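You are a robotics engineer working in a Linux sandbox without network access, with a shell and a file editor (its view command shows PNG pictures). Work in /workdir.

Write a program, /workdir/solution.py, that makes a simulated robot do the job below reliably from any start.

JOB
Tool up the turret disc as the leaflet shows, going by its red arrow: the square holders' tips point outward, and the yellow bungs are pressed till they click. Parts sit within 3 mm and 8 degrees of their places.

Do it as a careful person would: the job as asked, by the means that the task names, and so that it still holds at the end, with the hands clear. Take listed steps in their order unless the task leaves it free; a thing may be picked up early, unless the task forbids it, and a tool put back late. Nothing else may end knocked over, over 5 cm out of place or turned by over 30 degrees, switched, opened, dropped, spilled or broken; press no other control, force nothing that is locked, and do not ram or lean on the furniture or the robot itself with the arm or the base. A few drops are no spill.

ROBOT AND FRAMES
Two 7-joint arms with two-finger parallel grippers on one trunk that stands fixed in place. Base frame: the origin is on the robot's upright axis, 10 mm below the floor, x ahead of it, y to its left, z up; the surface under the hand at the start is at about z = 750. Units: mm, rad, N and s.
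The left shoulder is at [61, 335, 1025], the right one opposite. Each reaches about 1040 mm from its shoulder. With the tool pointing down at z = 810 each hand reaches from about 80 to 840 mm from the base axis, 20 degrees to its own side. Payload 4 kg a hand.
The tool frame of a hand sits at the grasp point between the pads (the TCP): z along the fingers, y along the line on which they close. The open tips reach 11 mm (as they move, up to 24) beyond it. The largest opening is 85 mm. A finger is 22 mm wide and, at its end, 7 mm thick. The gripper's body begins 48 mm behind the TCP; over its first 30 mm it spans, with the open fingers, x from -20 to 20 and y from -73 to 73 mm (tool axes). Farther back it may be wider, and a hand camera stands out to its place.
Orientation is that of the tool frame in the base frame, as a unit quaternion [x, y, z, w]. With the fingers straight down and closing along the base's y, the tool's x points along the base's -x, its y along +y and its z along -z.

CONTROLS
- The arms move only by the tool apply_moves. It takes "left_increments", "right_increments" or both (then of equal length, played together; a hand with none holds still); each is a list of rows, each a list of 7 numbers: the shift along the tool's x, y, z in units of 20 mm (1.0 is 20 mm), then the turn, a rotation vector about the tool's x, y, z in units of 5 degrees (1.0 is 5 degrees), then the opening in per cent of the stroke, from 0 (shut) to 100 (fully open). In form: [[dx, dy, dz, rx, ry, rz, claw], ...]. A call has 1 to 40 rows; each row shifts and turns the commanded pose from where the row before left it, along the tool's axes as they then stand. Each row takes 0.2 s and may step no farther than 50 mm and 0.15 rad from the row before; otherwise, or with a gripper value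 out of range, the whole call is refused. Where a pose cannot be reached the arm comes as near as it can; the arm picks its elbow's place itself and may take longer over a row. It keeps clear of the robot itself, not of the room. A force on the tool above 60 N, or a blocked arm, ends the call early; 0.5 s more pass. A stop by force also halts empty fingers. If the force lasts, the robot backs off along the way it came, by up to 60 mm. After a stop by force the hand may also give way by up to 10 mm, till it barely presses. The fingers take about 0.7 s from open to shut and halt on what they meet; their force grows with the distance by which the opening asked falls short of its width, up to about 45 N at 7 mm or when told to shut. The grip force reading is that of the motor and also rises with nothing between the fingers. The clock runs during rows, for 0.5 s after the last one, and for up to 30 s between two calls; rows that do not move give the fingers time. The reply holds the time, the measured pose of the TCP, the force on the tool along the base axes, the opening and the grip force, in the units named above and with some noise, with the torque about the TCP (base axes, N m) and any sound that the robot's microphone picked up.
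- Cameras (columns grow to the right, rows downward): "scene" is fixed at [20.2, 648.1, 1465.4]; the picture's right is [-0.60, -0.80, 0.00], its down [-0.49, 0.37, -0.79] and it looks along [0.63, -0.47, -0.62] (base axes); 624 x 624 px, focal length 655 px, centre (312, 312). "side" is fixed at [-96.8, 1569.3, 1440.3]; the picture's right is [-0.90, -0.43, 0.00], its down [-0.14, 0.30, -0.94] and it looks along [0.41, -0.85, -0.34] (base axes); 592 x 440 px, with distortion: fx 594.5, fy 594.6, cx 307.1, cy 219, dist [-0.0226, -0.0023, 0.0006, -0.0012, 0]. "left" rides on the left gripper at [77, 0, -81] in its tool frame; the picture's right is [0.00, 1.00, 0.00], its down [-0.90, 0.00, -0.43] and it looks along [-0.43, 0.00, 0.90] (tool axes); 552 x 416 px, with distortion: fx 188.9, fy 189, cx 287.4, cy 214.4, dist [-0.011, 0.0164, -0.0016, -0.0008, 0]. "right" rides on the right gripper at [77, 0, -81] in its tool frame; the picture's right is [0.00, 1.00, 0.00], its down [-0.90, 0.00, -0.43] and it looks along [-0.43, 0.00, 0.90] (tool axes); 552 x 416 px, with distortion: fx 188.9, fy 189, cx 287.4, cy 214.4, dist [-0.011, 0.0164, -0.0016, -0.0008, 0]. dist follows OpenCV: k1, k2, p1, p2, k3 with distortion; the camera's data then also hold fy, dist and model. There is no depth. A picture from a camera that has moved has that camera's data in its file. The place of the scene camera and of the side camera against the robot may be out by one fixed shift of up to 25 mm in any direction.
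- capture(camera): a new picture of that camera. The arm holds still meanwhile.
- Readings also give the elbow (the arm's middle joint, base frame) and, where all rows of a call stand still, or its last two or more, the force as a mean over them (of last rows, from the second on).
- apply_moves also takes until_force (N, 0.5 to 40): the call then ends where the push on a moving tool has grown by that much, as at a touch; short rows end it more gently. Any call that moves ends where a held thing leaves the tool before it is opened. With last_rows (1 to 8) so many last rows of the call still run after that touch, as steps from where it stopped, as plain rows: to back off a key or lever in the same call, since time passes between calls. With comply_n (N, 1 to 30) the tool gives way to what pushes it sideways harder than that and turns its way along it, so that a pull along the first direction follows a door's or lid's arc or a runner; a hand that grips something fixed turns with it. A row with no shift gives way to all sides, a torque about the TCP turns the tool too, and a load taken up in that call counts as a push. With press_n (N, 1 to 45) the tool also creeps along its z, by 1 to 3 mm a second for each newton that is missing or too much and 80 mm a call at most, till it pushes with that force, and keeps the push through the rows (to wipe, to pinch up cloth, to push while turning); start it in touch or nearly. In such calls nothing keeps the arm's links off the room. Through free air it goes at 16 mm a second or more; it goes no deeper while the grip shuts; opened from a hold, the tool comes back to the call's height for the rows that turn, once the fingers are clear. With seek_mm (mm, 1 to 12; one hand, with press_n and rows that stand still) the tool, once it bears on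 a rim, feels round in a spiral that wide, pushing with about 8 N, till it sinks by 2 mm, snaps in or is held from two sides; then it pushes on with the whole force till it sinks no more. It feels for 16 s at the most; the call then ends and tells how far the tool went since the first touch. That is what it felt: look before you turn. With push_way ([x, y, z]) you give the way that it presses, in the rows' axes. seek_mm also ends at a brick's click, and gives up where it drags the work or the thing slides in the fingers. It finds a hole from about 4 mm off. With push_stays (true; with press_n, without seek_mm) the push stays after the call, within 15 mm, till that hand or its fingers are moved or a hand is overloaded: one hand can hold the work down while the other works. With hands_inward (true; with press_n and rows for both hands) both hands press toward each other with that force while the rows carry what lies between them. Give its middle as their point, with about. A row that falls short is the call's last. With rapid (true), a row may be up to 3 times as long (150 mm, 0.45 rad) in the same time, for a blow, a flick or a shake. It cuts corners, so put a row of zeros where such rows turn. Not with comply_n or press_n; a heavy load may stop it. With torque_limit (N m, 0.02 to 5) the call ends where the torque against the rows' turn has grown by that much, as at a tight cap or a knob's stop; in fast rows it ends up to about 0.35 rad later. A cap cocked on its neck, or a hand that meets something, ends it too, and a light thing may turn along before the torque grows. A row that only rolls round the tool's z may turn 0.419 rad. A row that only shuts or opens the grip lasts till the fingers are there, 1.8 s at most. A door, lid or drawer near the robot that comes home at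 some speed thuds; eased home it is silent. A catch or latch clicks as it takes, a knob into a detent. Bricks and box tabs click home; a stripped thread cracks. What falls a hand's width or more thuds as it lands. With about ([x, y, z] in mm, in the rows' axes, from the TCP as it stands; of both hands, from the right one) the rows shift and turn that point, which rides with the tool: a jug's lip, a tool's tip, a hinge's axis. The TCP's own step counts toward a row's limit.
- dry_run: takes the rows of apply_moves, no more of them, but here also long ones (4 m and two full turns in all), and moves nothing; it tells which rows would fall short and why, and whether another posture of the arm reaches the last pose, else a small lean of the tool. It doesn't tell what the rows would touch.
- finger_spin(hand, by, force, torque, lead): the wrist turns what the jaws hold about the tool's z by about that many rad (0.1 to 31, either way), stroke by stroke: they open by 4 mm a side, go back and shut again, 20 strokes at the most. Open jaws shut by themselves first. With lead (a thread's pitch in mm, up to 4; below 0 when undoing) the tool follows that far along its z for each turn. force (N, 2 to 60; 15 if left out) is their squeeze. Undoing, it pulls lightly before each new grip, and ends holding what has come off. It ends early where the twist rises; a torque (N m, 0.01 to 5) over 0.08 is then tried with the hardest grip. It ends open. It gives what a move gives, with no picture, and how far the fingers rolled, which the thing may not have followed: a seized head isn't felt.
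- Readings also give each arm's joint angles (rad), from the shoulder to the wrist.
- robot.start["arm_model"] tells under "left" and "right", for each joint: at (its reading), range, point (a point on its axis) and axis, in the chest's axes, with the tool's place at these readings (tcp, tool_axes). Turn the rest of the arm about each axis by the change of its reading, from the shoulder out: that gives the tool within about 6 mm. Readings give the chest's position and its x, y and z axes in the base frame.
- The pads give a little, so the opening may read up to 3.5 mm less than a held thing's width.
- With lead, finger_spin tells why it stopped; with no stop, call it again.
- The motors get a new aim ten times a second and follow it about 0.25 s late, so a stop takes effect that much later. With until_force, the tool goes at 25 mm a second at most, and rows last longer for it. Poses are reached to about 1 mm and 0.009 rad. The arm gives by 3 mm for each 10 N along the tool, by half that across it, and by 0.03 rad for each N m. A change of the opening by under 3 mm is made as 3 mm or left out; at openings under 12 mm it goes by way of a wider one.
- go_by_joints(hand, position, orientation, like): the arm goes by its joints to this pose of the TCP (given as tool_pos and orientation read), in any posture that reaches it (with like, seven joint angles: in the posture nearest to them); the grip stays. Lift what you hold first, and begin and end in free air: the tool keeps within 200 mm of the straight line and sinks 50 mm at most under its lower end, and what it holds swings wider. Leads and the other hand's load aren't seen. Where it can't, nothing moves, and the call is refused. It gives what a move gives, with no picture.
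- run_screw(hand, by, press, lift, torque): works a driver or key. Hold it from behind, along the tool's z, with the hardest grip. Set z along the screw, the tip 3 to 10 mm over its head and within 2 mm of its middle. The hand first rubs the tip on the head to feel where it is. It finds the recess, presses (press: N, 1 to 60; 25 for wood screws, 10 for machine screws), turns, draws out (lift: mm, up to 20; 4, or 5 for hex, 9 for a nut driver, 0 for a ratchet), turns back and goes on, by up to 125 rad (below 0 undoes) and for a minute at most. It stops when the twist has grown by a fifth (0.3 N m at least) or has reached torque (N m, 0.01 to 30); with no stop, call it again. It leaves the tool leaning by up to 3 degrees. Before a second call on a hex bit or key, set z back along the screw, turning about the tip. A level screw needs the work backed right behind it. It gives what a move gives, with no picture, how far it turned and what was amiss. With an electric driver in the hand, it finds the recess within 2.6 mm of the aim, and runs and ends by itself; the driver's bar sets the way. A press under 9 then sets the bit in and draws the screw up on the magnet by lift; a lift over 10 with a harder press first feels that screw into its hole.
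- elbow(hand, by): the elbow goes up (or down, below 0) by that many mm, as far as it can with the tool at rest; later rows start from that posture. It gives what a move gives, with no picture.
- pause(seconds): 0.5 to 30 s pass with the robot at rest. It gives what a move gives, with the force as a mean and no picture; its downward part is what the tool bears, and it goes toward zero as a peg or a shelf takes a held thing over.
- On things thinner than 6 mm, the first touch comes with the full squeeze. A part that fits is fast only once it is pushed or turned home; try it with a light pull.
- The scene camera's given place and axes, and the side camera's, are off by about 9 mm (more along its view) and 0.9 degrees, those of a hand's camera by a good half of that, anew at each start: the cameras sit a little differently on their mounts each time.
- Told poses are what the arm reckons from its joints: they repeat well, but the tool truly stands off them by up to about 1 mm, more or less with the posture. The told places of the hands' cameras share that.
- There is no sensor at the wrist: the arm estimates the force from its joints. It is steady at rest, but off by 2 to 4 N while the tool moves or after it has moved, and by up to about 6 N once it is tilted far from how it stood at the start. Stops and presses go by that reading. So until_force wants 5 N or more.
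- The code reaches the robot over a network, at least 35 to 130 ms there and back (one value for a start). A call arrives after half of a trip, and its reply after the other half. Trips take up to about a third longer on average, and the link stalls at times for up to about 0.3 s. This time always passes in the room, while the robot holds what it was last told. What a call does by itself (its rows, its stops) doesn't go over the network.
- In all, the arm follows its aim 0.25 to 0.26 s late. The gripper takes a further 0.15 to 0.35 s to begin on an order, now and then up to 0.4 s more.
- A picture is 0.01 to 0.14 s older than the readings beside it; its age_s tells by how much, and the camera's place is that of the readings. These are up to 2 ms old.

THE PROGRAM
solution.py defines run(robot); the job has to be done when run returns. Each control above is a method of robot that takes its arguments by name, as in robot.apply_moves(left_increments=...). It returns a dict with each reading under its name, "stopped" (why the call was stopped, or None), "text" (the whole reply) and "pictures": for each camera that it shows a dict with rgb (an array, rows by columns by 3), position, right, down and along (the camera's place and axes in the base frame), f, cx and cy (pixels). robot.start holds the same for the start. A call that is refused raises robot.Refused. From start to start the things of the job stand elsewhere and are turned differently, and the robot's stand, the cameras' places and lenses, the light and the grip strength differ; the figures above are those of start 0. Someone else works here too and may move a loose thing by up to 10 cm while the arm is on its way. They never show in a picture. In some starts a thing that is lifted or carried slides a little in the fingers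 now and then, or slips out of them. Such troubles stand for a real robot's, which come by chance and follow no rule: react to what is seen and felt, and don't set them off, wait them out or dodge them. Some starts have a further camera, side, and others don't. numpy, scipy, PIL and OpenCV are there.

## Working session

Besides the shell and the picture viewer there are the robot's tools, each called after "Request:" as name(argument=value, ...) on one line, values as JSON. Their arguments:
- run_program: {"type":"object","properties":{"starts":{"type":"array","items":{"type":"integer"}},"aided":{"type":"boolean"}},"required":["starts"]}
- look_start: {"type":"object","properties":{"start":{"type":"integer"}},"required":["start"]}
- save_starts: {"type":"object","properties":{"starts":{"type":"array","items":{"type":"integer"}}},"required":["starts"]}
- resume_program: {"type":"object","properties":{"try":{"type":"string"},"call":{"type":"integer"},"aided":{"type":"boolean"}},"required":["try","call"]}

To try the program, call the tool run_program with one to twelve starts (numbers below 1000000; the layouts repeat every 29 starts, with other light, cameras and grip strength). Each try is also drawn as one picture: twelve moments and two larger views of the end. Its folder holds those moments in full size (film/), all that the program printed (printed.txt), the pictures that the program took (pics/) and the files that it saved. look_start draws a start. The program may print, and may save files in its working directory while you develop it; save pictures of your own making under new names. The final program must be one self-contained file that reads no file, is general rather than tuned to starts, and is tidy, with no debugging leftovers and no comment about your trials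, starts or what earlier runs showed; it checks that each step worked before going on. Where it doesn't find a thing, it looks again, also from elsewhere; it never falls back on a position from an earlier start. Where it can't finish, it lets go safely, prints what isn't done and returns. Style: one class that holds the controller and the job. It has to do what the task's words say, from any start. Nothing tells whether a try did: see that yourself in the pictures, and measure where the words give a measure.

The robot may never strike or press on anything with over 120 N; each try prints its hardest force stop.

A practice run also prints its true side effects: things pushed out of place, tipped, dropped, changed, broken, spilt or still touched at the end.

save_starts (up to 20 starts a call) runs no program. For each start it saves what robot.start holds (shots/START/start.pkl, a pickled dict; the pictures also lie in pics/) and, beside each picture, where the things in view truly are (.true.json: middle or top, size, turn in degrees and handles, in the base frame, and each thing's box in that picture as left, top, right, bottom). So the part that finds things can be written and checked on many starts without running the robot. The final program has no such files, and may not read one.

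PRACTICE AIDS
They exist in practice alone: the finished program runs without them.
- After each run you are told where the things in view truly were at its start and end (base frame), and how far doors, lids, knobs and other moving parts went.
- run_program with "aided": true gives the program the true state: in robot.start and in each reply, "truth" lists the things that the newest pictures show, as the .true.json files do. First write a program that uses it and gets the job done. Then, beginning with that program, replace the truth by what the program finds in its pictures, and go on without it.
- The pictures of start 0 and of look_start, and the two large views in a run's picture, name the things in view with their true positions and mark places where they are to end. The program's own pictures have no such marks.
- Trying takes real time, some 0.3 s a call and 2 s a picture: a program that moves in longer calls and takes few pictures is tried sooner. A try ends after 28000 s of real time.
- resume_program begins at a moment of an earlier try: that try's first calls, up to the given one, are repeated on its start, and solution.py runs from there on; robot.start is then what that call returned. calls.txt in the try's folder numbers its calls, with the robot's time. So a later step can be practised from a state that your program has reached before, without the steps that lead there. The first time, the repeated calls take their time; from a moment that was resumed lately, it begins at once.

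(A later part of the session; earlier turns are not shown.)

Request:
run_program(starts=[400,401,402,403,404,405,406,407,408,409,410,411])

```text
start 400: the program ran to its end; ended at 687 s after 304 calls; force stops 0; side effects: none; picture: runs/031_start400/film.png
truly, at the start (base frame, mm): roughing holder middle [453.0, 377.0, 776.0], turned -178.0 degrees; finishing holder middle [384.0, 456.0, 768.0], turned -80.0 degrees; round holder middle [562.0, 555.0, 769.0], turned -30.0 degrees; reducing sleeve middle [535.0, -179.0, 756.0], turned 69.0 degrees; coated drill middle [710.0, 32.0, 794.0], turned -77.0 degrees; round holder middle [712.0, 416.0, 777.0], turned -90.0 degrees; reducing sleeve middle [630.0, 14.0, 756.0], turned -63.0 degrees; countersink middle [483.0, -140.0, 776.0], turned -89.0 degrees; round holder middle [589.0, 350.0, 769.0], turned 104.0 degrees; reducing sleeve middle [476.0, 158.0, 756.0], turned -165.0 degrees; reamer middle [735.0, -75.0, 799.0], turned -77.0 degrees; station bung middle [557.0, -2.0, 752.0], turned -82.0 degrees; station bung middle [514.0, -60.0, 752.0], turned -147.0 degrees; station bung middle [579.0, -118.0, 752.0], turned -145.0 degrees; short nylon block middle [466.0, 342.0, 758.0], turned -88.0 degrees; long nylon block middle [712.0, 416.0, 758.0], turned -90.0 degrees
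truly, at the end (base frame, mm): roughing holder middle [523.0, 176.0, 804.0], turned -169.0 degrees; finishing holder middle [703.0, 211.0, 804.0], turned 11.0 degrees; round holder middle [598.0, 272.0, 805.0], turned -62.0 degrees; reducing sleeve middle [679.0, 148.0, 828.0], turned 94.0 degrees; coated drill middle [568.0, 127.0, 859.0], turned -70.0 degrees; round holder middle [568.0, 127.0, 805.0], turned -132.0 degrees; reducing sleeve middle [568.0, 127.0, 828.0], turned -49.0 degrees; countersink middle [679.0, 148.0, 846.0], turned -63.0 degrees; round holder middle [679.0, 148.0, 805.0], turned 41.0 degrees; reducing sleeve middle [598.0, 272.0, 828.0], turned 164.0 degrees; reamer middle [598.0, 271.0, 864.0], turned 5.0 degrees; station bung middle [658.0, 260.0, 809.0], turned 10.0 degrees; station bung middle [628.0, 114.0, 810.0], turned 178.0 degrees; station bung middle [547.0, 238.0, 809.0], turned -134.0 degrees; short nylon block middle [465.0, 342.0, 758.0], turned -87.0 degrees

start 401: the program ran to its end; ended at 761 s after 310 calls; force stops 0; side effects: none; picture: runs/031_start401/film.png
truly, at the start (base frame, mm): roughing holder middle [464.0, 349.0, 770.0], turned 119.0 degrees; finishing holder middle [531.0, 181.0, 770.0], turned 168.0 degrees; round holder middle [607.0, 456.0, 771.0], turned -170.0 degrees; reducing sleeve middle [536.0, -36.0, 758.0], turned 133.0 degrees; coated drill middle [826.0, -115.0, 796.0], turned -114.0 degrees; round holder middle [634.0, 324.0, 771.0], turned 4.0 degrees; reducing sleeve middle [538.0, 101.0, 758.0], turned -117.0 degrees; countersink middle [829.0, 26.0, 778.0], turned -48.0 degrees; round holder middle [659.0, 211.0, 771.0], turned 113.0 degrees; reducing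 sleeve middle [671.0, -233.0, 758.0], turned -49.0 degrees; reamer middle [780.0, -215.0, 801.0], turned -114.0 degrees; station bung middle [610.0, -85.0, 755.0], turned -3.0 degrees; station bung middle [604.0, -213.0, 755.0], turned -125.0 degrees; station bung middle [524.0, -177.0, 755.0], turned -55.0 degrees; short nylon block middle [547.0, 325.0, 760.0], turned -84.0 degrees; long nylon block middle [703.0, 365.0, 771.0], turned -84.0 degrees
truly, at the end (base frame, mm): roughing holder middle [574.0, 76.0, 806.0], turned -174.0 degrees; finishing holder middle [756.0, 94.0, 806.0], turned 6.0 degrees; round holder middle [615.0, 24.0, 807.0], turned 135.0 degrees; reducing sleeve middle [615.0, 23.0, 830.0], turned 142.0 degrees; coated drill middle [615.0, 24.0, 861.0], turned -98.0 degrees; round holder middle [727.0, 34.0, 807.0], turned -65.0 degrees; reducing sleeve middle [727.0, 34.0, 830.0], turned -117.0 degrees; countersink middle [727.0, 34.0, 848.0], turned -45.0 degrees; round holder middle [658.0, 165.0, 807.0], turned -174.0 degrees; reducing sleeve middle [657.0, 164.0, 830.0], turned 58.0 degrees; reamer middle [657.0, 164.0, 866.0], turned -88.0 degrees; station bung middle [716.0, 147.0, 811.0], turned 30.0 degrees; station bung middle [604.0, 136.0, 811.0], turned -104.0 degrees; station bung middle [673.0, 6.0, 811.0], turned -36.0 degrees; short nylon block middle [547.0, 325.0, 760.0], turned -84.0 degrees

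start 402: the program ran to its end; ended at 693 s after 290 calls; force stops 0; side effects: none; picture: runs/031_start402/film.png
truly, at the start (base frame, mm): roughing holder middle [603.0, 321.0, 770.0], turned -75.0 degrees; finishing holder middle [473.0, 311.0, 778.0], turned 160.0 degrees; round holder middle [667.0, 464.0, 779.0], turned -82.0 degrees; reducing sleeve middle [487.0, 206.0, 758.0], turned 144.0 degrees; coated drill middle [733.0, -47.0, 796.0], turned -95.0 degrees; round holder middle [821.0, 354.0, 771.0], turned 48.0 degrees; reducing sleeve middle [774.0, -292.0, 758.0], turned -57.0 degrees; countersink middle [504.0, -190.0, 778.0], turned 173.0 degrees; round holder middle [756.0, 329.0, 771.0], turned 165.0 degrees; reducing sleeve middle [530.0, -297.0, 758.0], turned -76.0 degrees; reamer middle [723.0, -157.0, 801.0], turned -95.0 degrees; station bung middle [522.0, -43.0, 754.0], turned -43.0 degrees; station bung middle [578.0, -104.0, 754.0], turned -53.0 degrees; station bung middle [595.0, -167.0, 754.0], turned 85.0 degrees; short nylon block middle [496.0, 340.0, 760.0], turned -110.0 degrees
truly, at the end (base frame, mm): roughing holder middle [552.0, 102.0, 806.0], turned -174.0 degrees; finishing holder middle [733.0, 122.0, 806.0], turned 7.0 degrees; round holder middle [593.0, 50.0, 807.0], turned -134.0 degrees; reducing sleeve middle [593.0, 49.0, 830.0], turned 141.0 degrees; coated drill middle [593.0, 50.0, 861.0], turned -88.0 degrees; round holder middle [634.0, 192.0, 807.0], turned 34.0 degrees; reducing sleeve middle [705.0, 62.0, 830.0], turned -17.0 degrees; countersink middle [705.0, 62.0, 848.0], turned -163.0 degrees; round holder middle [705.0, 62.0, 807.0], turned 96.0 degrees; reducing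 sleeve middle [634.0, 192.0, 830.0], turned -31.0 degrees; reamer middle [634.0, 192.0, 866.0], turned -70.0 degrees; station bung middle [693.0, 174.0, 810.0], turned 53.0 degrees; station bung middle [651.0, 32.0, 811.0], turned -37.0 degrees; station bung middle [580.0, 162.0, 810.0], turned 91.0 degrees; short nylon block middle [496.0, 340.0, 760.0], turned -110.0 degrees; long nylon block middle [676.0, 395.0, 760.0], turned -82.0 degrees

start 403: the program ran to its end; ended at 573 s after 256 calls; force stops 0; side effects: none; picture: runs/031_start403/film.png
truly, at the start (base frame, mm): roughing holder middle [735.0, -176.0, 763.0], turned 157.0 degrees; finishing holder middle [690.0, -241.0, 763.0], turned -111.0 degrees; round holder middle [851.0, -166.0, 772.0], turned -127.0 degrees; reducing sleeve middle [531.0, -813.0, 751.0], turned 107.0 degrees; coated drill middle [508.0, -591.0, 789.0], turned -151.0 degrees; round holder middle [955.0, -297.0, 764.0], turned -110.0 degrees; reducing sleeve middle [325.0, -705.0, 751.0], turned -152.0 degrees; countersink middle [425.0, -388.0, 771.0], turned -41.0 degrees; round holder middle [714.0, -444.0, 764.0], turned -48.0 degrees; reducing sleeve middle [667.0, -533.0, 751.0], turned -29.0 degrees; reamer middle [411.0, -643.0, 794.0], turned -151.0 degrees; station bung middle [364.0, -410.0, 748.0], turned 56.0 degrees; station bung middle [283.0, -508.0, 748.0], turned 124.0 degrees; station bung middle [220.0, -602.0, 748.0], turned 66.0 degrees; drill block middle [459.0, -617.0, 749.0], turned -151.0 degrees; short nylon block middle [672.0, -140.0, 800.0], turned 81.0 degrees
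truly, at the end (base frame, mm): roughing holder middle [521.0, -338.0, 799.0], turned 141.0 degrees; finishing holder middle [664.0, -452.0, 799.0], turned -39.0 degrees; round holder middle [601.0, -474.0, 800.0], turned -138.0 degrees; reducing sleeve middle [513.0, -404.0, 823.0], turned 144.0 degrees; coated drill middle [513.0, -404.0, 854.0], turned -132.0 degrees; round holder middle [641.0, -332.0, 800.0], turned -51.0 degrees; reducing sleeve middle [602.0, -475.0, 823.0], turned -112.0 degrees; countersink middle [601.0, -474.0, 841.0], turned -5.0 degrees; round holder middle [513.0, -404.0, 800.0], turned -119.0 degrees; reducing sleeve middle [641.0, -332.0, 823.0], turned 40.0 degrees; reamer middle [641.0, -332.0, 859.0], turned -103.0 degrees; station bung middle [583.0, -316.0, 804.0], turned 164.0 degrees; station bung middle [672.0, -386.0, 804.0], turned 167.0 degrees; station bung middle [542.0, -458.0, 804.0], turned -3.0 degrees; drill block middle [459.0, -617.0, 749.0], turned -151.0 degrees

start 404: the program ran to its end; ended at 644 s after 264 calls; force stops 0; side effects: none; picture: runs/031_start404/film.png
truly, at the start (base frame, mm): roughing holder middle [537.0, 302.0, 772.0], turned 152.0 degrees; finishing holder middle [546.0, 60.0, 772.0], turned -121.0 degrees; round holder middle [710.0, 301.0, 773.0], turned 145.0 degrees; reducing sleeve middle [559.0, -84.0, 760.0], turned -64.0 degrees; coated drill middle [743.0, -235.0, 798.0], turned -88.0 degrees; round holder middle [699.0, 206.0, 773.0], turned 94.0 degrees; reducing sleeve middle [623.0, -111.0, 760.0], turned -173.0 degrees; countersink middle [602.0, -161.0, 780.0], turned 94.0 degrees; round holder middle [717.0, 107.0, 773.0], turned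 -130.0 degrees; reducing sleeve middle [654.0, -177.0, 760.0], turned -145.0 degrees; reamer middle [746.0, -344.0, 803.0], turned -88.0 degrees; station bung middle [626.0, -274.0, 757.0], turned -148.0 degrees; station bung middle [567.0, -335.0, 757.0], turned -168.0 degrees; station bung middle [655.0, -403.0, 757.0], turned -89.0 degrees; short nylon block middle [629.0, 204.0, 762.0], turned -89.0 degrees
truly, at the end (base frame, mm): roughing holder middle [637.0, -46.0, 808.0], turned -179.0 degrees; finishing holder middle [819.0, -43.0, 808.0], turned 1.0 degrees; round holder middle [727.0, 36.0, 809.0], turned 112.0 degrees; reducing sleeve middle [673.0, -102.0, 832.0], turned -70.0 degrees; coated drill middle [673.0, -102.0, 863.0], turned -80.0 degrees; round holder middle [672.0, -102.0, 809.0], turned 61.0 degrees; reducing sleeve middle [727.0, 36.0, 832.0], turned -169.0 degrees; countersink middle [785.0, -100.0, 850.0], turned 111.0 degrees; round holder middle [785.0, -100.0, 809.0], turned -133.0 degrees; reducing sleeve middle [785.0, -100.0, 832.0], turned -145.0 degrees; reamer middle [727.0, 36.0, 868.0], turned -61.0 degrees; station bung middle [783.0, 13.0, 814.0], turned -71.0 degrees; station bung middle [670.0, 11.0, 813.0], turned 146.0 degrees; station bung middle [729.0, -125.0, 813.0], turned 7.0 degrees

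start 405: the program ran to its end; ended at 870 s after 346 calls; force stops 0; side effects: none; picture: runs/031_start405/film.png
truly, at the start (base frame, mm): roughing holder middle [526.0, 288.0, 781.0], turned -173.0 degrees; finishing holder middle [461.0, 208.0, 773.0], turned 106.0 degrees; round holder middle [562.0, 384.0, 774.0], turned 152.0 degrees; reducing sleeve middle [584.0, -30.0, 761.0], turned 23.0 degrees; coated drill middle [870.0, -33.0, 799.0], turned -112.0 degrees; round holder middle [644.0, 288.0, 774.0], turned 103.0 degrees; reducing sleeve middle [515.0, -51.0, 761.0], turned 73.0 degrees; countersink middle [650.0, -225.0, 781.0], turned 129.0 degrees; round holder middle [580.0, 145.0, 774.0], turned -49.0 degrees; reducing sleeve middle [672.0, -147.0, 761.0], turned -87.0 degrees; reamer middle [829.0, -135.0, 804.0], turned -112.0 degrees; station bung middle [599.0, -113.0, 758.0], turned 43.0 degrees; station bung middle [758.0, -264.0, 758.0], turned -151.0 degrees; station bung middle [596.0, -328.0, 758.0], turned -55.0 degrees; short nylon block middle [542.0, 254.0, 763.0], turned -83.0 degrees; long nylon block middle [729.0, 298.0, 774.0], turned -82.0 degrees
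truly, at the end (base frame, mm): roughing holder middle [611.0, 4.0, 809.0], turned -172.0 degrees; finishing holder middle [792.0, 29.0, 809.0], turned 8.0 degrees; round holder middle [691.0, 96.0, 810.0], turned 120.0 degrees; reducing sleeve middle [690.0, 95.0, 833.0], turned -39.0 degrees; coated drill middle [653.0, -47.0, 864.0], turned -113.0 degrees; round holder middle [653.0, -47.0, 810.0], turned 69.0 degrees; reducing sleeve middle [653.0, -47.0, 833.0], turned 62.0 degrees; countersink middle [764.0, -32.0, 851.0], turned 145.0 degrees; round holder middle [765.0, -32.0, 810.0], turned -39.0 degrees; reducing sleeve middle [765.0, -32.0, 833.0], turned -76.0 degrees; reamer middle [691.0, 95.0, 869.0], turned -90.0 degrees; station bung middle [750.0, 80.0, 814.0], turned 20.0 degrees; station bung middle [637.0, 65.0, 814.0], turned 178.0 degrees; station bung middle [712.0, -63.0, 814.0], turned 32.0 degrees; short nylon block middle [541.0, 254.0, 763.0], turned -83.0 degrees

start 406: the program ran to its end; ended at 609 s after 263 calls; force stops 0; side effects: none; picture: runs/031_start406/film.png
truly, at the start (base frame, mm): roughing holder middle [499.0, 425.0, 787.0], turned -164.0 degrees; finishing holder middle [416.0, 370.0, 779.0], turned 176.0 degrees; round holder middle [671.0, 566.0, 780.0], turned 60.0 degrees; reducing sleeve middle [477.0, 284.0, 767.0], turned 85.0 degrees; coated drill middle [619.0, -25.0, 805.0], turned -68.0 degrees; round holder middle [747.0, 349.0, 788.0], turned -91.0 degrees; reducing sleeve middle [643.0, -275.0, 767.0], turned -24.0 degrees; countersink middle [556.0, -126.0, 787.0], turned -69.0 degrees; round holder middle [649.0, 316.0, 780.0], turned 20.0 degrees; reducing sleeve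 middle [849.0, -109.0, 767.0], turned -147.0 degrees; reamer middle [659.0, -127.0, 810.0], turned -68.0 degrees; station bung middle [515.0, -14.0, 763.0], turned -77.0 degrees; station bung middle [512.0, -71.0, 763.0], turned -71.0 degrees; station bung middle [540.0, -241.0, 763.0], turned -155.0 degrees; short nylon block middle [520.0, 395.0, 769.0], turned -74.0 degrees; long nylon block middle [747.0, 349.0, 769.0], turned -91.0 degrees
truly, at the end (base frame, mm): roughing holder middle [529.0, 158.0, 815.0], turned -172.0 degrees; finishing holder middle [710.0, 183.0, 815.0], turned 8.0 degrees; round holder middle [571.0, 107.0, 816.0], turned 0.0 degrees; reducing sleeve middle [571.0, 107.0, 839.0], turned 65.0 degrees; coated drill middle [570.0, 106.0, 870.0], turned -59.0 degrees; round holder middle [608.0, 250.0, 816.0], turned -99.0 degrees; reducing sleeve middle [683.0, 123.0, 839.0], turned 35.0 degrees; countersink middle [683.0, 123.0, 857.0], turned -50.0 degrees; round holder middle [683.0, 123.0, 816.0], turned -107.0 degrees; reducing sleeve middle [609.0, 250.0, 839.0], turned -113.0 degrees; reamer middle [609.0, 250.0, 875.0], turned -39.0 degrees; station bung middle [667.0, 235.0, 819.0], turned 8.0 degrees; station bung middle [630.0, 92.0, 820.0], turned -109.0 degrees; station bung middle [555.0, 219.0, 819.0], turned -145.0 degrees; short nylon block middle [520.0, 395.0, 769.0], turned -74.0 degrees

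start 407: the program ran to its end; ended at 1089 s after 468 calls; force stops 0; side effects: none; picture: runs/031_start407/film.png
truly, at the start (base frame, mm): roughing holder middle [602.0, 1.0, 761.0], turned -86.0 degrees; finishing holder middle [480.0, -199.0, 761.0], turned -23.0 degrees; round holder middle [757.0, 2.0, 762.0], turned -37.0 degrees; reducing sleeve middle [654.0, -750.0, 749.0], turned -65.0 degrees; coated drill middle [629.0, -531.0, 786.0], turned -148.0 degrees; round holder middle [806.0, -303.0, 770.0], turned -123.0 degrees; reducing sleeve middle [482.0, -479.0, 749.0], turned -10.0 degrees; countersink middle [524.0, -724.0, 769.0], turned 36.0 degrees; round holder middle [707.0, -263.0, 762.0], turned 174.0 degrees; reducing sleeve middle [325.0, -578.0, 749.0], turned 97.0 degrees; reamer middle [536.0, -589.0, 792.0], turned -148.0 degrees; station bung middle [425.0, -435.0, 745.0], turned -47.0 degrees; station bung middle [316.0, -420.0, 745.0], turned 177.0 degrees; station bung middle [280.0, -528.0, 745.0], turned 122.0 degrees; drill block middle [582.0, -560.0, 747.0], turned -148.0 degrees; short nylon block middle [639.0, -81.0, 751.0], turned -122.0 degrees
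truly, at the end (base frame, mm): roughing holder middle [509.0, -294.0, 797.0], turned 148.0 degrees; finishing holder middle [664.0, -392.0, 797.0], turned -32.0 degrees; round holder middle [629.0, -275.0, 798.0], turned -55.0 degrees; reducing sleeve middle [604.0, -421.0, 821.0], turned -33.0 degrees; coated drill middle [508.0, -360.0, 851.0], turned -135.0 degrees; round holder middle [604.0, -421.0, 798.0], turned -116.0 degrees; reducing sleeve middle [629.0, -275.0, 821.0], turned -108.0 degrees; countersink middle [604.0, -422.0, 839.0], turned 79.0 degrees; round holder middle [508.0, -360.0, 798.0], turned -152.0 degrees; reducing sleeve middle [508.0, -360.0, 821.0], turned 140.0 degrees; reamer middle [628.0, -275.0, 857.0], turned -109.0 degrees; station bung middle [544.0, -411.0, 801.0], turned -34.0 degrees; station bung middle [569.0, -264.0, 802.0], turned -119.0 degrees; station bung middle [665.0, -325.0, 801.0], turned -178.0 degrees; drill block middle [583.0, -559.0, 747.0], turned -149.0 degrees

start 408: the program ran to its end; ended at 536 s after 238 calls; force stops 0; side effects: none; picture: runs/031_start408/film.png
truly, at the start (base frame, mm): roughing holder middle [589.0, -120.0, 781.0], turned 136.0 degrees; finishing holder middle [497.0, -272.0, 773.0], turned 169.0 degrees; round holder middle [709.0, -191.0, 782.0], turned -132.0 degrees; reducing sleeve middle [370.0, -344.0, 761.0], turned 141.0 degrees; coated drill middle [432.0, -700.0, 799.0], turned -141.0 degrees; round holder middle [761.0, -341.0, 774.0], turned -85.0 degrees; reducing sleeve middle [637.0, -516.0, 761.0], turned 103.0 degrees; countersink middle [163.0, -696.0, 781.0], turned -89.0 degrees; round holder middle [696.0, -395.0, 774.0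], turned 82.0 degrees; reducing sleeve middle [593.0, -579.0, 761.0], turned 146.0 degrees; reamer middle [347.0, -770.0, 804.0], turned -141.0 degrees; station bung middle [328.0, -474.0, 758.0], turned 121.0 degrees; station bung middle [293.0, -543.0, 758.0], turned -148.0 degrees; station bung middle [292.0, -694.0, 758.0], turned -114.0 degrees; drill block middle [390.0, -735.0, 759.0], turned -141.0 degrees; short nylon block middle [573.0, -153.0, 763.0], turned -134.0 degrees
truly, at the end (base frame, mm): roughing holder middle [442.0, -402.0, 809.0], turned 146.0 degrees; finishing holder middle [593.0, -505.0, 809.0], turned -34.0 degrees; round holder middle [533.0, -533.0, 810.0], turned -129.0 degrees; reducing sleeve middle [439.0, -469.0, 833.0], turned 121.0 degrees; coated drill middle [439.0, -469.0, 864.0], turned -124.0 degrees; round holder middle [563.0, -388.0, 810.0], turned -81.0 degrees; reducing sleeve middle [563.0, -388.0, 833.0], turned 107.0 degrees; countersink middle [533.0, -533.0, 851.0], turned -36.0 degrees; round holder middle [439.0, -469.0, 810.0], turned 3.0 degrees; reducing sleeve middle [533.0, -533.0, 833.0], turned -164.0 degrees; reamer middle [563.0, -388.0, 869.0], turned -95.0 degrees; station bung middle [473.0, -520.0, 814.0], turned 19.0 degrees; station bung middle [596.0, -439.0, 814.0], turned -101.0 degrees; station bung middle [503.0, -375.0, 814.0], turned -143.0 degrees; drill block middle [390.0, -734.0, 759.0], turned -141.0 degrees; turret leaflet middle [751.0, -660.0, 877.0], turned -123.0 degrees

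start 409: the program ran to its end; ended at 1146 s after 452 calls; force stops 0; side effects: tu reamer on the floor; picture: runs/031_start409/film.png
truly, at the start (base frame, mm): roughing holder middle [530.0, 471.0, 763.0], turned -112.0 degrees; finishing holder middle [433.0, 179.0, 763.0], turned 154.0 degrees; round holder middle [631.0, 470.0, 764.0], turned 141.0 degrees; reducing sleeve middle [781.0, 156.0, 751.0], turned -4.0 degrees; coated drill middle [779.0, -37.0, 789.0], turned -104.0 degrees; round holder middle [724.0, 331.0, 772.0], turned -56.0 degrees; reducing sleeve middle [678.0, -322.0, 751.0], turned -52.0 degrees; countersink middle [506.0, 63.0, 771.0], turned 24.0 degrees; round holder middle [624.0, 257.0, 764.0], turned -88.0 degrees; reducing sleeve middle [494.0, 111.0, 751.0], turned -39.0 degrees; reamer middle [751.0, -143.0, 794.0], turned -104.0 degrees; station bung middle [615.0, -69.0, 748.0], turned 62.0 degrees; station bung middle [522.0, -52.0, 748.0], turned 40.0 degrees; station bung middle [594.0, -128.0, 748.0], turned -78.0 degrees; short nylon block middle [510.0, 320.0, 753.0], turned -82.0 degrees; long nylon block middle [724.0, 331.0, 753.0], turned -56.0 degrees
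truly, at the end (base frame, mm): roughing holder middle [549.0, 73.0, 799.0], turned -172.0 degrees; finishing holder middle [730.0, 98.0, 799.0], turned 8.0 degrees; round holder middle [628.0, 165.0, 800.0], turned 109.0 degrees; reducing sleeve middle [703.0, 37.0, 823.0], turned -53.0 degrees; coated drill middle [592.0, 22.0, 854.0], turned -89.0 degrees; round holder middle [703.0, 37.0, 800.0], turned -121.0 degrees; reducing sleeve middle [628.0, 164.0, 823.0], turned -18.0 degrees; countersink middle [703.0, 37.0, 841.0], turned -15.0 degrees; round holder middle [591.0, 22.0, 800.0], turned -119.0 degrees; reducing sleeve middle [591.0, 22.0, 823.0], turned -37.0 degrees; reamer middle [422.0, -13.0, 2.0], turned 22.0 degrees; station bung middle [687.0, 149.0, 804.0], turned 119.0 degrees; station bung middle [650.0, 6.0, 804.0], turned 57.0 degrees; station bung middle [575.0, 134.0, 804.0], turned -72.0 degrees; short nylon block middle [510.0, 320.0, 753.0], turned -82.0 degrees
Not done: the reamer of station 7 is not in place.

start 410: the program ran to its end; ended at 670 s after 275 calls; force stops 0; side effects: none; picture: runs/031_start410/film.png
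truly, at the start (base frame, mm): roughing holder middle [529.0, 196.0, 772.0], turned -19.0 degrees; finishing holder middle [495.0, 74.0, 772.0], turned 87.0 degrees; round holder middle [869.0, 211.0, 781.0], turned -126.0 degrees; reducing sleeve middle [533.0, -459.0, 760.0], turned 39.0 degrees; coated drill middle [674.0, -318.0, 798.0], turned -90.0 degrees; round holder middle [677.0, 135.0, 773.0], turned 16.0 degrees; reducing sleeve middle [632.0, 56.0, 760.0], turned 97.0 degrees; countersink middle [825.0, -65.0, 780.0], turned -122.0 degrees; round holder middle [788.0, 98.0, 781.0], turned -126.0 degrees; reducing sleeve middle [759.0, -249.0, 760.0], turned 171.0 degrees; reamer middle [673.0, -428.0, 803.0], turned -90.0 degrees; station bung middle [500.0, -268.0, 756.0], turned -10.0 degrees; station bung middle [600.0, -248.0, 756.0], turned 76.0 degrees; station bung middle [457.0, -356.0, 756.0], turned 53.0 degrees; short nylon block middle [608.0, 160.0, 762.0], turned -98.0 degrees; drill block middle [674.0, -373.0, 758.0], turned -90.0 degrees
truly, at the end (base frame, mm): roughing holder middle [575.0, -87.0, 808.0], turned 172.0 degrees; finishing holder middle [756.0, -115.0, 808.0], turned -9.0 degrees; round holder middle [677.0, -22.0, 809.0], turned 161.0 degrees; reducing sleeve middle [601.0, -148.0, 832.0], turned 74.0 degrees; coated drill middle [602.0, -148.0, 863.0], turned -67.0 degrees; round holder middle [601.0, -148.0, 809.0], turned -20.0 degrees; reducing sleeve middle [713.0, -165.0, 832.0], turned 38.0 degrees; countersink middle [713.0, -165.0, 850.0], turned -125.0 degrees; round holder middle [713.0, -165.0, 809.0], turned -117.0 degrees; reducing sleeve middle [677.0, -22.0, 832.0], turned -166.0 degrees; reamer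 middle [678.0, -22.0, 868.0], turned -53.0 degrees; station bung middle [653.0, -180.0, 813.0], turned 71.0 degrees; station bung middle [730.0, -53.0, 812.0], turned 81.0 degrees; station bung middle [618.0, -37.0, 813.0], turned 73.0 degrees; drill block middle [673.0, -373.0, 758.0], turned -90.0 degrees

start 411: the program ran to its end; ended at 635 s after 269 calls; force stops 0; side effects: none; picture: runs/031_start411/film.png
truly, at the start (base frame, mm): roughing holder middle [542.0, 175.0, 775.0], turned -179.0 degrees; finishing holder middle [438.0, 171.0, 767.0], turned -68.0 degrees; round holder middle [565.0, 285.0, 768.0], turned -32.0 degrees; reducing sleeve middle [557.0, -334.0, 755.0], turned -65.0 degrees; coated drill middle [702.0, -236.0, 792.0], turned -92.0 degrees; round holder middle [645.0, 260.0, 776.0], turned -91.0 degrees; reducing sleeve middle [622.0, -363.0, 755.0], turned -30.0 degrees; countersink middle [758.0, -156.0, 775.0], turned 86.0 degrees; round holder middle [643.0, 190.0, 776.0], turned -91.0 degrees; reducing sleeve middle [599.0, -473.0, 755.0], turned -9.0 degrees; reamer middle [698.0, -346.0, 798.0], turned -92.0 degrees; station bung middle [453.0, -66.0, 751.0], turned -104.0 degrees; station bung middle [495.0, -254.0, 751.0], turned -136.0 degrees; station bung middle [440.0, -352.0, 751.0], turned -36.0 degrees; short nylon block middle [554.0, 140.0, 757.0], turned -89.0 degrees; drill block middle [700.0, -291.0, 753.0], turned -92.0 degrees
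truly, at the end (base frame, mm): roughing holder middle [535.0, -49.0, 803.0], turned -179.0 degrees; finishing holder middle [718.0, -46.0, 803.0], turned 1.0 degrees; round holder middle [571.0, -105.0, 804.0], turned -65.0 degrees; reducing sleeve middle [571.0, -105.0, 827.0], turned -40.0 degrees; coated drill middle [571.0, -105.0, 857.0], turned -70.0 degrees; round holder middle [684.0, -102.0, 804.0], turned -155.0 degrees; reducing sleeve middle [625.0, 33.0, 827.0], turned 27.0 degrees; countersink middle [684.0, -102.0, 845.0], turned 83.0 degrees; round holder middle [625.0, 33.0, 804.0], turned -100.0 degrees; reducing sleeve middle [684.0, -102.0, 827.0], turned 30.0 degrees; reamer middle [625.0, 33.0, 863.0], turned -59.0 degrees; station bung middle [628.0, -127.0, 807.0], turned -52.0 degrees; station bung middle [682.0, 10.0, 808.0], turned -95.0 degrees; station bung middle [569.0, 8.0, 807.0], turned 1.0 degrees
```

```bash
cd /workdir; for d in runs/031_start4*; do echo -n "$d "; grep -c pause $d/calls.txt; done; cat runs/031_start409/printed.txt; cut -c1-170 runs/031_start409/calls.txt | sed -n '225,340p'
```

```text
runs/031_start400 1
runs/031_start401 1
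runs/031_start402 0
runs/031_start403 0
runs/031_start404 0
runs/031_start405 0
runs/031_start406 0
runs/031_start407 2
runs/031_start408 0
runs/031_start409 1
runs/031_start410 0
runs/031_start411 0
Not done: the reamer of station 7 is not in place.
225 511.9 s apply_moves
226 516.1 s apply_moves
227 516.1 s capture
228 518.0 s apply_moves
229 522.8 s apply_moves
230 525.0 s apply_moves
231 527.4 s apply_moves
232 527.5 s capture
233 533.1 s apply_moves
234 537.9 s apply_moves
235 538.0 s capture
236 541.9 s apply_moves
237 543.9 s apply_moves
238 545.9 s apply_moves
239 550.3 s apply_moves
240 554.9 s pause
241 557.7 s apply_moves
242 557.7 s capture
243 560.1 s apply_moves
244 560.2 s capture
245 562.6 s apply_moves
246 562.7 s capture
247 565.1 s apply_moves
248 565.2 s capture
249 567.6 s apply_moves
250 567.6 s capture
251 570.0 s apply_moves
252 571.6 s apply_moves
253 571.7 s capture
254 573.9 s apply_moves
255 574.0 s capture
256 576.2 s apply_moves
257 576.3 s capture
258 578.5 s apply_moves
259 578.6 s capture
260 580.8 s apply_moves
261 580.9 s capture
262 583.1 s apply_moves
263 583.2 s capture
264 585.4 s apply_moves
265 585.4 s capture
266 587.8 s apply_moves
267 587.9 s capture
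268 603.0 s apply_moves
269 603.1 s capture
270 610.5 s apply_moves
271 610.6 s capture
272 618.0 s apply_moves
273 618.1 s capture
274 623.8 s apply_moves
275 625.5 s elbow
276 625.5 s capture
277 634.3 s apply_moves
278 634.4 s capture
279 639.3 s apply_moves
280 639.4 s capture
281 647.2 s apply_moves
282 647.3 s capture
283 649.9 s apply_moves
284 650.0 s capture
285 660.0 s apply_moves
286 664.4 s apply_moves
287 664.5 s capture
288 668.1 s apply_moves
289 668.1 s capture
290 676.7 s apply_moves
291 677.9 s apply_moves
292 678.0 s capture
293 684.6 s apply_moves
294 684.7 s capture
295 694.8 s apply_moves
296 699.5 s apply_moves
297 699.6 s capture
298 702.2 s apply_moves
299 702.3 s capture
300 710.9 s apply_moves
301 710.9 s capture
302 717.5 s apply_moves
303 717.6 s capture
304 726.8 s apply_moves
305 726.9 s capture
306 729.3 s apply_moves
307 729.3 s capture
308 731.7 s apply_moves
309 731.8 s capture
310 734.2 s apply_moves
311 734.3 s capture
312 736.7 s apply_moves
313 736.8 s capture
314 739.2 s apply_moves
315 739.3 s capture
316 741.7 s apply_moves
317 741.8 s capture
318 744.1 s apply_moves
319 744.2 s capture
320 750.0 s apply_moves
321 753.6 s apply_moves
322 753.7 s capture
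323 756.1 s apply_moves
324 756.1 s capture
325 758.5 s apply_moves
326 758.6 s capture
327 761.0 s apply_moves
328 761.1 s capture
329 763.5 s apply_moves
330 763.5 s capture
331 792.4 s apply_moves
332 796.2 s apply_moves
333 796.3 s capture
334 801.3 s apply_moves
335 801.4 s capture
336 806.2 s apply_moves
337 806.3 s capture
338 809.7 s apply_moves
339 809.7 s capture
340 819.8 s apply_moves
```

View /workdir/runs/031_start409/film.png

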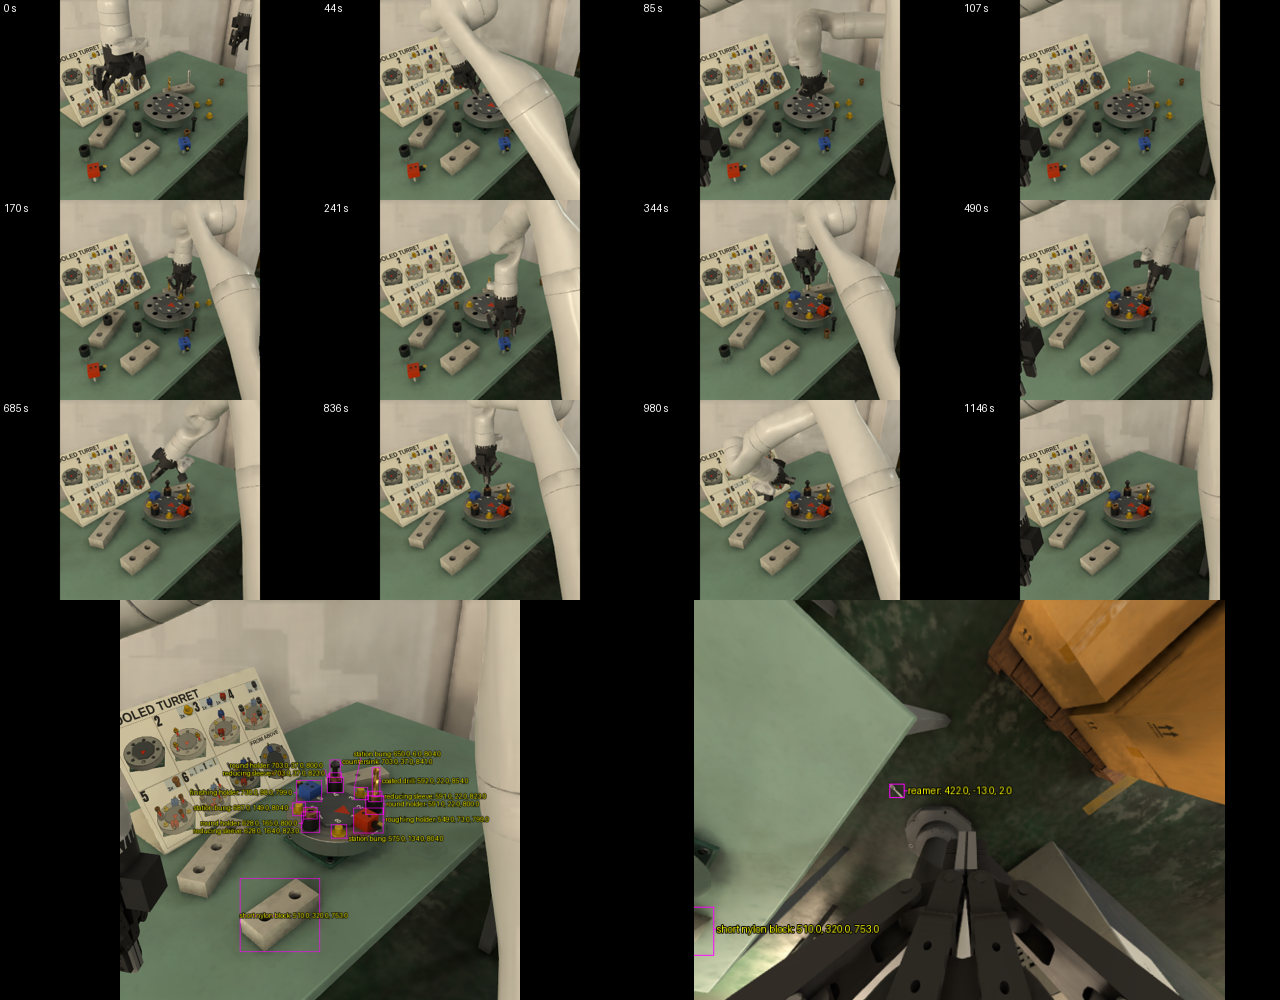

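```bash
cd /workdir && ls runs/031_start409/pics | grep png | awk 'NR>=1' | tr '\n' ' ' | cut -c1-2500; echo; ls src; cat tmp/m1.py
```

```text
000_left.png 000_right.png 000_scene.png 000_side.png 007_left.png 010_left.png 013_left.png 015_left.png 018_left.png 020_left.png 023_left.png 026_left.png 033_right.png 036_right.png 038_right.png 041_right.png 043_right.png 046_right.png 049_right.png 052_right.png 054_right.png 057_right.png 059_right.png 062_right.png 065_left.png 068_left.png 070_left.png 072_left.png 075_left.png 077_left.png 079_left.png 082_left.png 085_left.png 091_left.png 100_left.png 103_left.png 109_left.png 118_left.png 120_left.png 126_left.png 135_left.png 138_left.png 143_left.png 149_left.png 153_left.png 159_left.png 164_left.png 167_left.png 172_left.png 178_left.png 180_left.png 186_left.png 192_left.png 194_left.png 200_left.png 205_left.png 208_left.png 213_left.png 218_left.png 221_left.png 226_left.png 231_left.png 235_right.png 240_right.png 246_right.png 248_right.png 253_right.png 259_right.png 262_left.png 268_left.png 273_left.png 276_right.png 284_right.png 286_right.png 288_right.png 290_right.png 292_right.png 295_left.png 298_left.png 300_left.png 302_left.png 304_left.png 306_left.png 308_left.png 310_left.png 312_left.png 315_left.png 317_left.png 320_left.png 322_left.png 324_left.png 327_left.png 329_left.png 332_left.png 334_left.png 337_left.png 340_left.png 343_left.png 345_left.png 347_left.png 349_left.png 352_left.png 354_left.png 356_left.png 358_left.png 360_left.png 362_left.png 364_left.png 366_left.png 369_right.png 371_right.png 373_right.png 375_right.png 377_right.png 381_left.png 383_left.png 385_left.png 387_left.png 390_left.png 392_left.png 396_left.png 398_left.png 402_left.png 405_left.png 407_left.png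 409_left.png 412_left.png 414_left.png 416_left.png 418_left.png 421_left.png 423_left.png 425_left.png 427_left.png 429_left.png 431_left.png 433_left.png 437_right.png 439_right.png 441_right.png 443_right.png 445_right.png 447_right.png 451_left.png 454_left.png 456_left.png 458_left.png 460_left.png 462_left.png 464_left.png 466_left.png 468_left.png 472_left.png 474_left.png 476_left.png 478_left.png 480_left.png 482_left.png 484_left.png 488_left.png 490_left.png 492_left.png 494_left.png 497_left.png 499_left.png 502_left.png 504_left.png 

00_head.py
04_shapes.py
06_grasps.py
08_class.py
10_arm.py
20_pictures.py
30_disc.py
40_things.py
50_room.py
60_plan.py
70_job.py
90_run.py
import glob, cv2, numpy as np, sys, os
d=sys.argv[1]; a,b=int(sys.argv[2]),int(sys.argv[3]); cols=int(sys.argv[4]) if len(sys.argv)>4 else 10
w=1900//cols; ims=[]
for f in sorted(glob.glob('/workdir/runs/'+d+'/pics/*.png')):
    n=os.path.basename(f)
    if a<=int(n[:3])<=b:
        im=cv2.resize(cv2.imread(f)[0:340,60:500],(w,int(w*340/440)),interpolation=cv2.INTER_AREA); cv2.putText(im,n[:5],(3,14),0,0.5,(0,255,255),1); ims.append(im)
while len(ims)%cols: ims.append(ims[0]*0)
cv2.imwrite(sys.argv[5] if len(sys.argv)>5 else '/workdir/tmp/a.png',np.vstack([np.hstack(ims[i:i+cols]) for i in range(0,len(ims),cols)]))
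```

```bash
cd /workdir && grep -n "    def " solution.py | awk -F'def ' '{printf "%s%s; ", $1, $2}' | sed 's/    //g' | cut -c1-9000
```

```text
349:__init__(self, robot):; 365:measure_arm(self, hand):; 375:screws(self, hand):; 383:tool(self, hand):; 388:width(self, hand):; 391:arm_to(self, hand, wrist):; 402:posture(self, hand, tools):; 412:sweep(self, hand, start, goal, stride):; 433:reachable(self, hand, tools, slack=0.0):; 439:hold(self, hand, position, fingers, twist, slack=0.0):; 447:note(self, reply):; 457:drive(self, hand, tools, opening=None, rest=2, **options):; 479:line(start, goal, step):; 486:slide(self, hand, goal, step=15.0, **options):; 492:lifted(self, hand, tool, height):; 498:tidy_arm(self, hand):; 517:view_of(self, camera, picture):; 542:look(self, camera):; 546:project(view, points, eye=None):; 552:sample(image, pixels):; 561:on_plane(view, pixels, height):; 566:trace(self, view, points, normals, span, rate):; 590:bench(self):; 593:spot_disc(self, view, heights):; 614:disc_edges(self, view, disc, span):; 627:rate(lines, tint=tint):; 633:fit_disc(self, views, disc, free, spans):; 639:changed(change):; 645:gaps(fit):; 659:outward(self, hand, point):; 662:vantage(self, hand, target, distance, lean=(0.0, 0.0), twist=0.0):; 673:find_disc(self):; 690:calibrate(self, hand):; 711:get_bearings(self):; 728:cover(self, view, things):; 744:screen(self, views, things):; 769:on_grid(self, mask, points):; 774:tint(self, view):; 801:shades_at(self, view, points, colours=slice(None)):; 808:rate(self, kind, poses, views, gap=2.5):; 833:climb(self, kind, poses, views, steps, ways=(0, 1, 5)):; 846:edges_of(self, kind, place, view, span):; 856:rate(lines):; 867:refine(self, kind, place, views, free, axes=np.eye(3)):; 875:changed(change):; 878:gaps(change):; 883:misses(change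):; 894:ground(self, points):; 905:layer(self, views, points):; 917:seeds(self, kind, views, rests, spots):; 929:rated(self, kind, poses, views, steps, ways=(0, 1, 5)):; 940:candidates(self, kinds, views, cells):; 945:layer(on_top, lift):; 948:spots(form, rest):; 970:find_leaflet(self, views):; 977:find_blocks(self, views, known):; 997:holes(self, kind):; 1008:clearance(self, kind, poses, things):; 1022:likelihood(self, kind, poses):; 1031:overlap(one, other):; 1040:choose(self, found, wanted, least, known=()):; 1049:map_bench(self, views):; 1059:things(self, but=None):; 1062:forget(self, part):; 1066:known(self):; 1069:missing(self):; 1074:relief_cells(points):; 1078:map_heights(self, but=None):; 1087:crowding(self, tools, opening, width, relief=None):; 1095:shortfall(self, tools, opening):; 1108:park(self, hand):; 1114:route(self, hand, goal, opening):; 1127:cross(self, hand, goal, opening=None):; 1136:travel(self, hand, goal, opening=None):; 1141:nearest_hand(self, point):; 1144:look_from(self, hand, goal):; 1153:survey(self, pitch=0.0):; 1166:take_stock(self, views):; 1187:stayed(self, part, views):; 1193:close_views(self, hand, part):; 1215:look_closely(self, part):; 1219:inspect(self, part):; 1230:recognise(self, part, views):; 1234:judged(place, level):; 1261:strain(self, hand, tools, lift):; 1274:alike(kind, place):; 1278:plan(self, hand, part, goals, fees=0.0):; 1302:seat(self, kind, station):; 1307:elbow_room(self):; 1312:clearings(self, hand, part):; 1326:stages(self, hand, part, rests):; 1335:onward(self, goals):; 1343:next_move(self, part, station):; 1363:ways_out(self, part):; 1381:plan_shove(self, part):; 1408:sight(self, kind, place, view, others, free, ways=()):; 1419:rise(self, hand, by):; 1422:holding(self):; 1431:release(self):; 1437:pick(self, plan,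 misses):; 1468:lift(self, hand):; 1479:bring(self, plan, height):; 1490:between_pads(self, view, plan):; 1504:lower(self, goal):; 1512:set_aside(self):; 1525:press(self, hand, forces, **options):; 1531:insert(self, seat):; 1539:short():; 1542:home(clicked):; 1563:seat_part(self, plan):; 1588:press_home(self, part):; 1604:shove(self, part):; 1620:count(self, kind, station):; 1623:in_place(self, part, station, aside=2.5, proud=2.0, turn=0.09):; 1629:settle(self, part, station):; 1636:sure_parts(self, kind):; 1646:grip_cost(self, part):; 1651:neighbours(self, part, place, within):; 1655:walled_in(self, plan):; 1665:make_room(self, part):; 1675:on_disc(self, part):; 1679:do_step(self, kind, station):; 1709:check_tips(self):; 1723:work(self):; 
```

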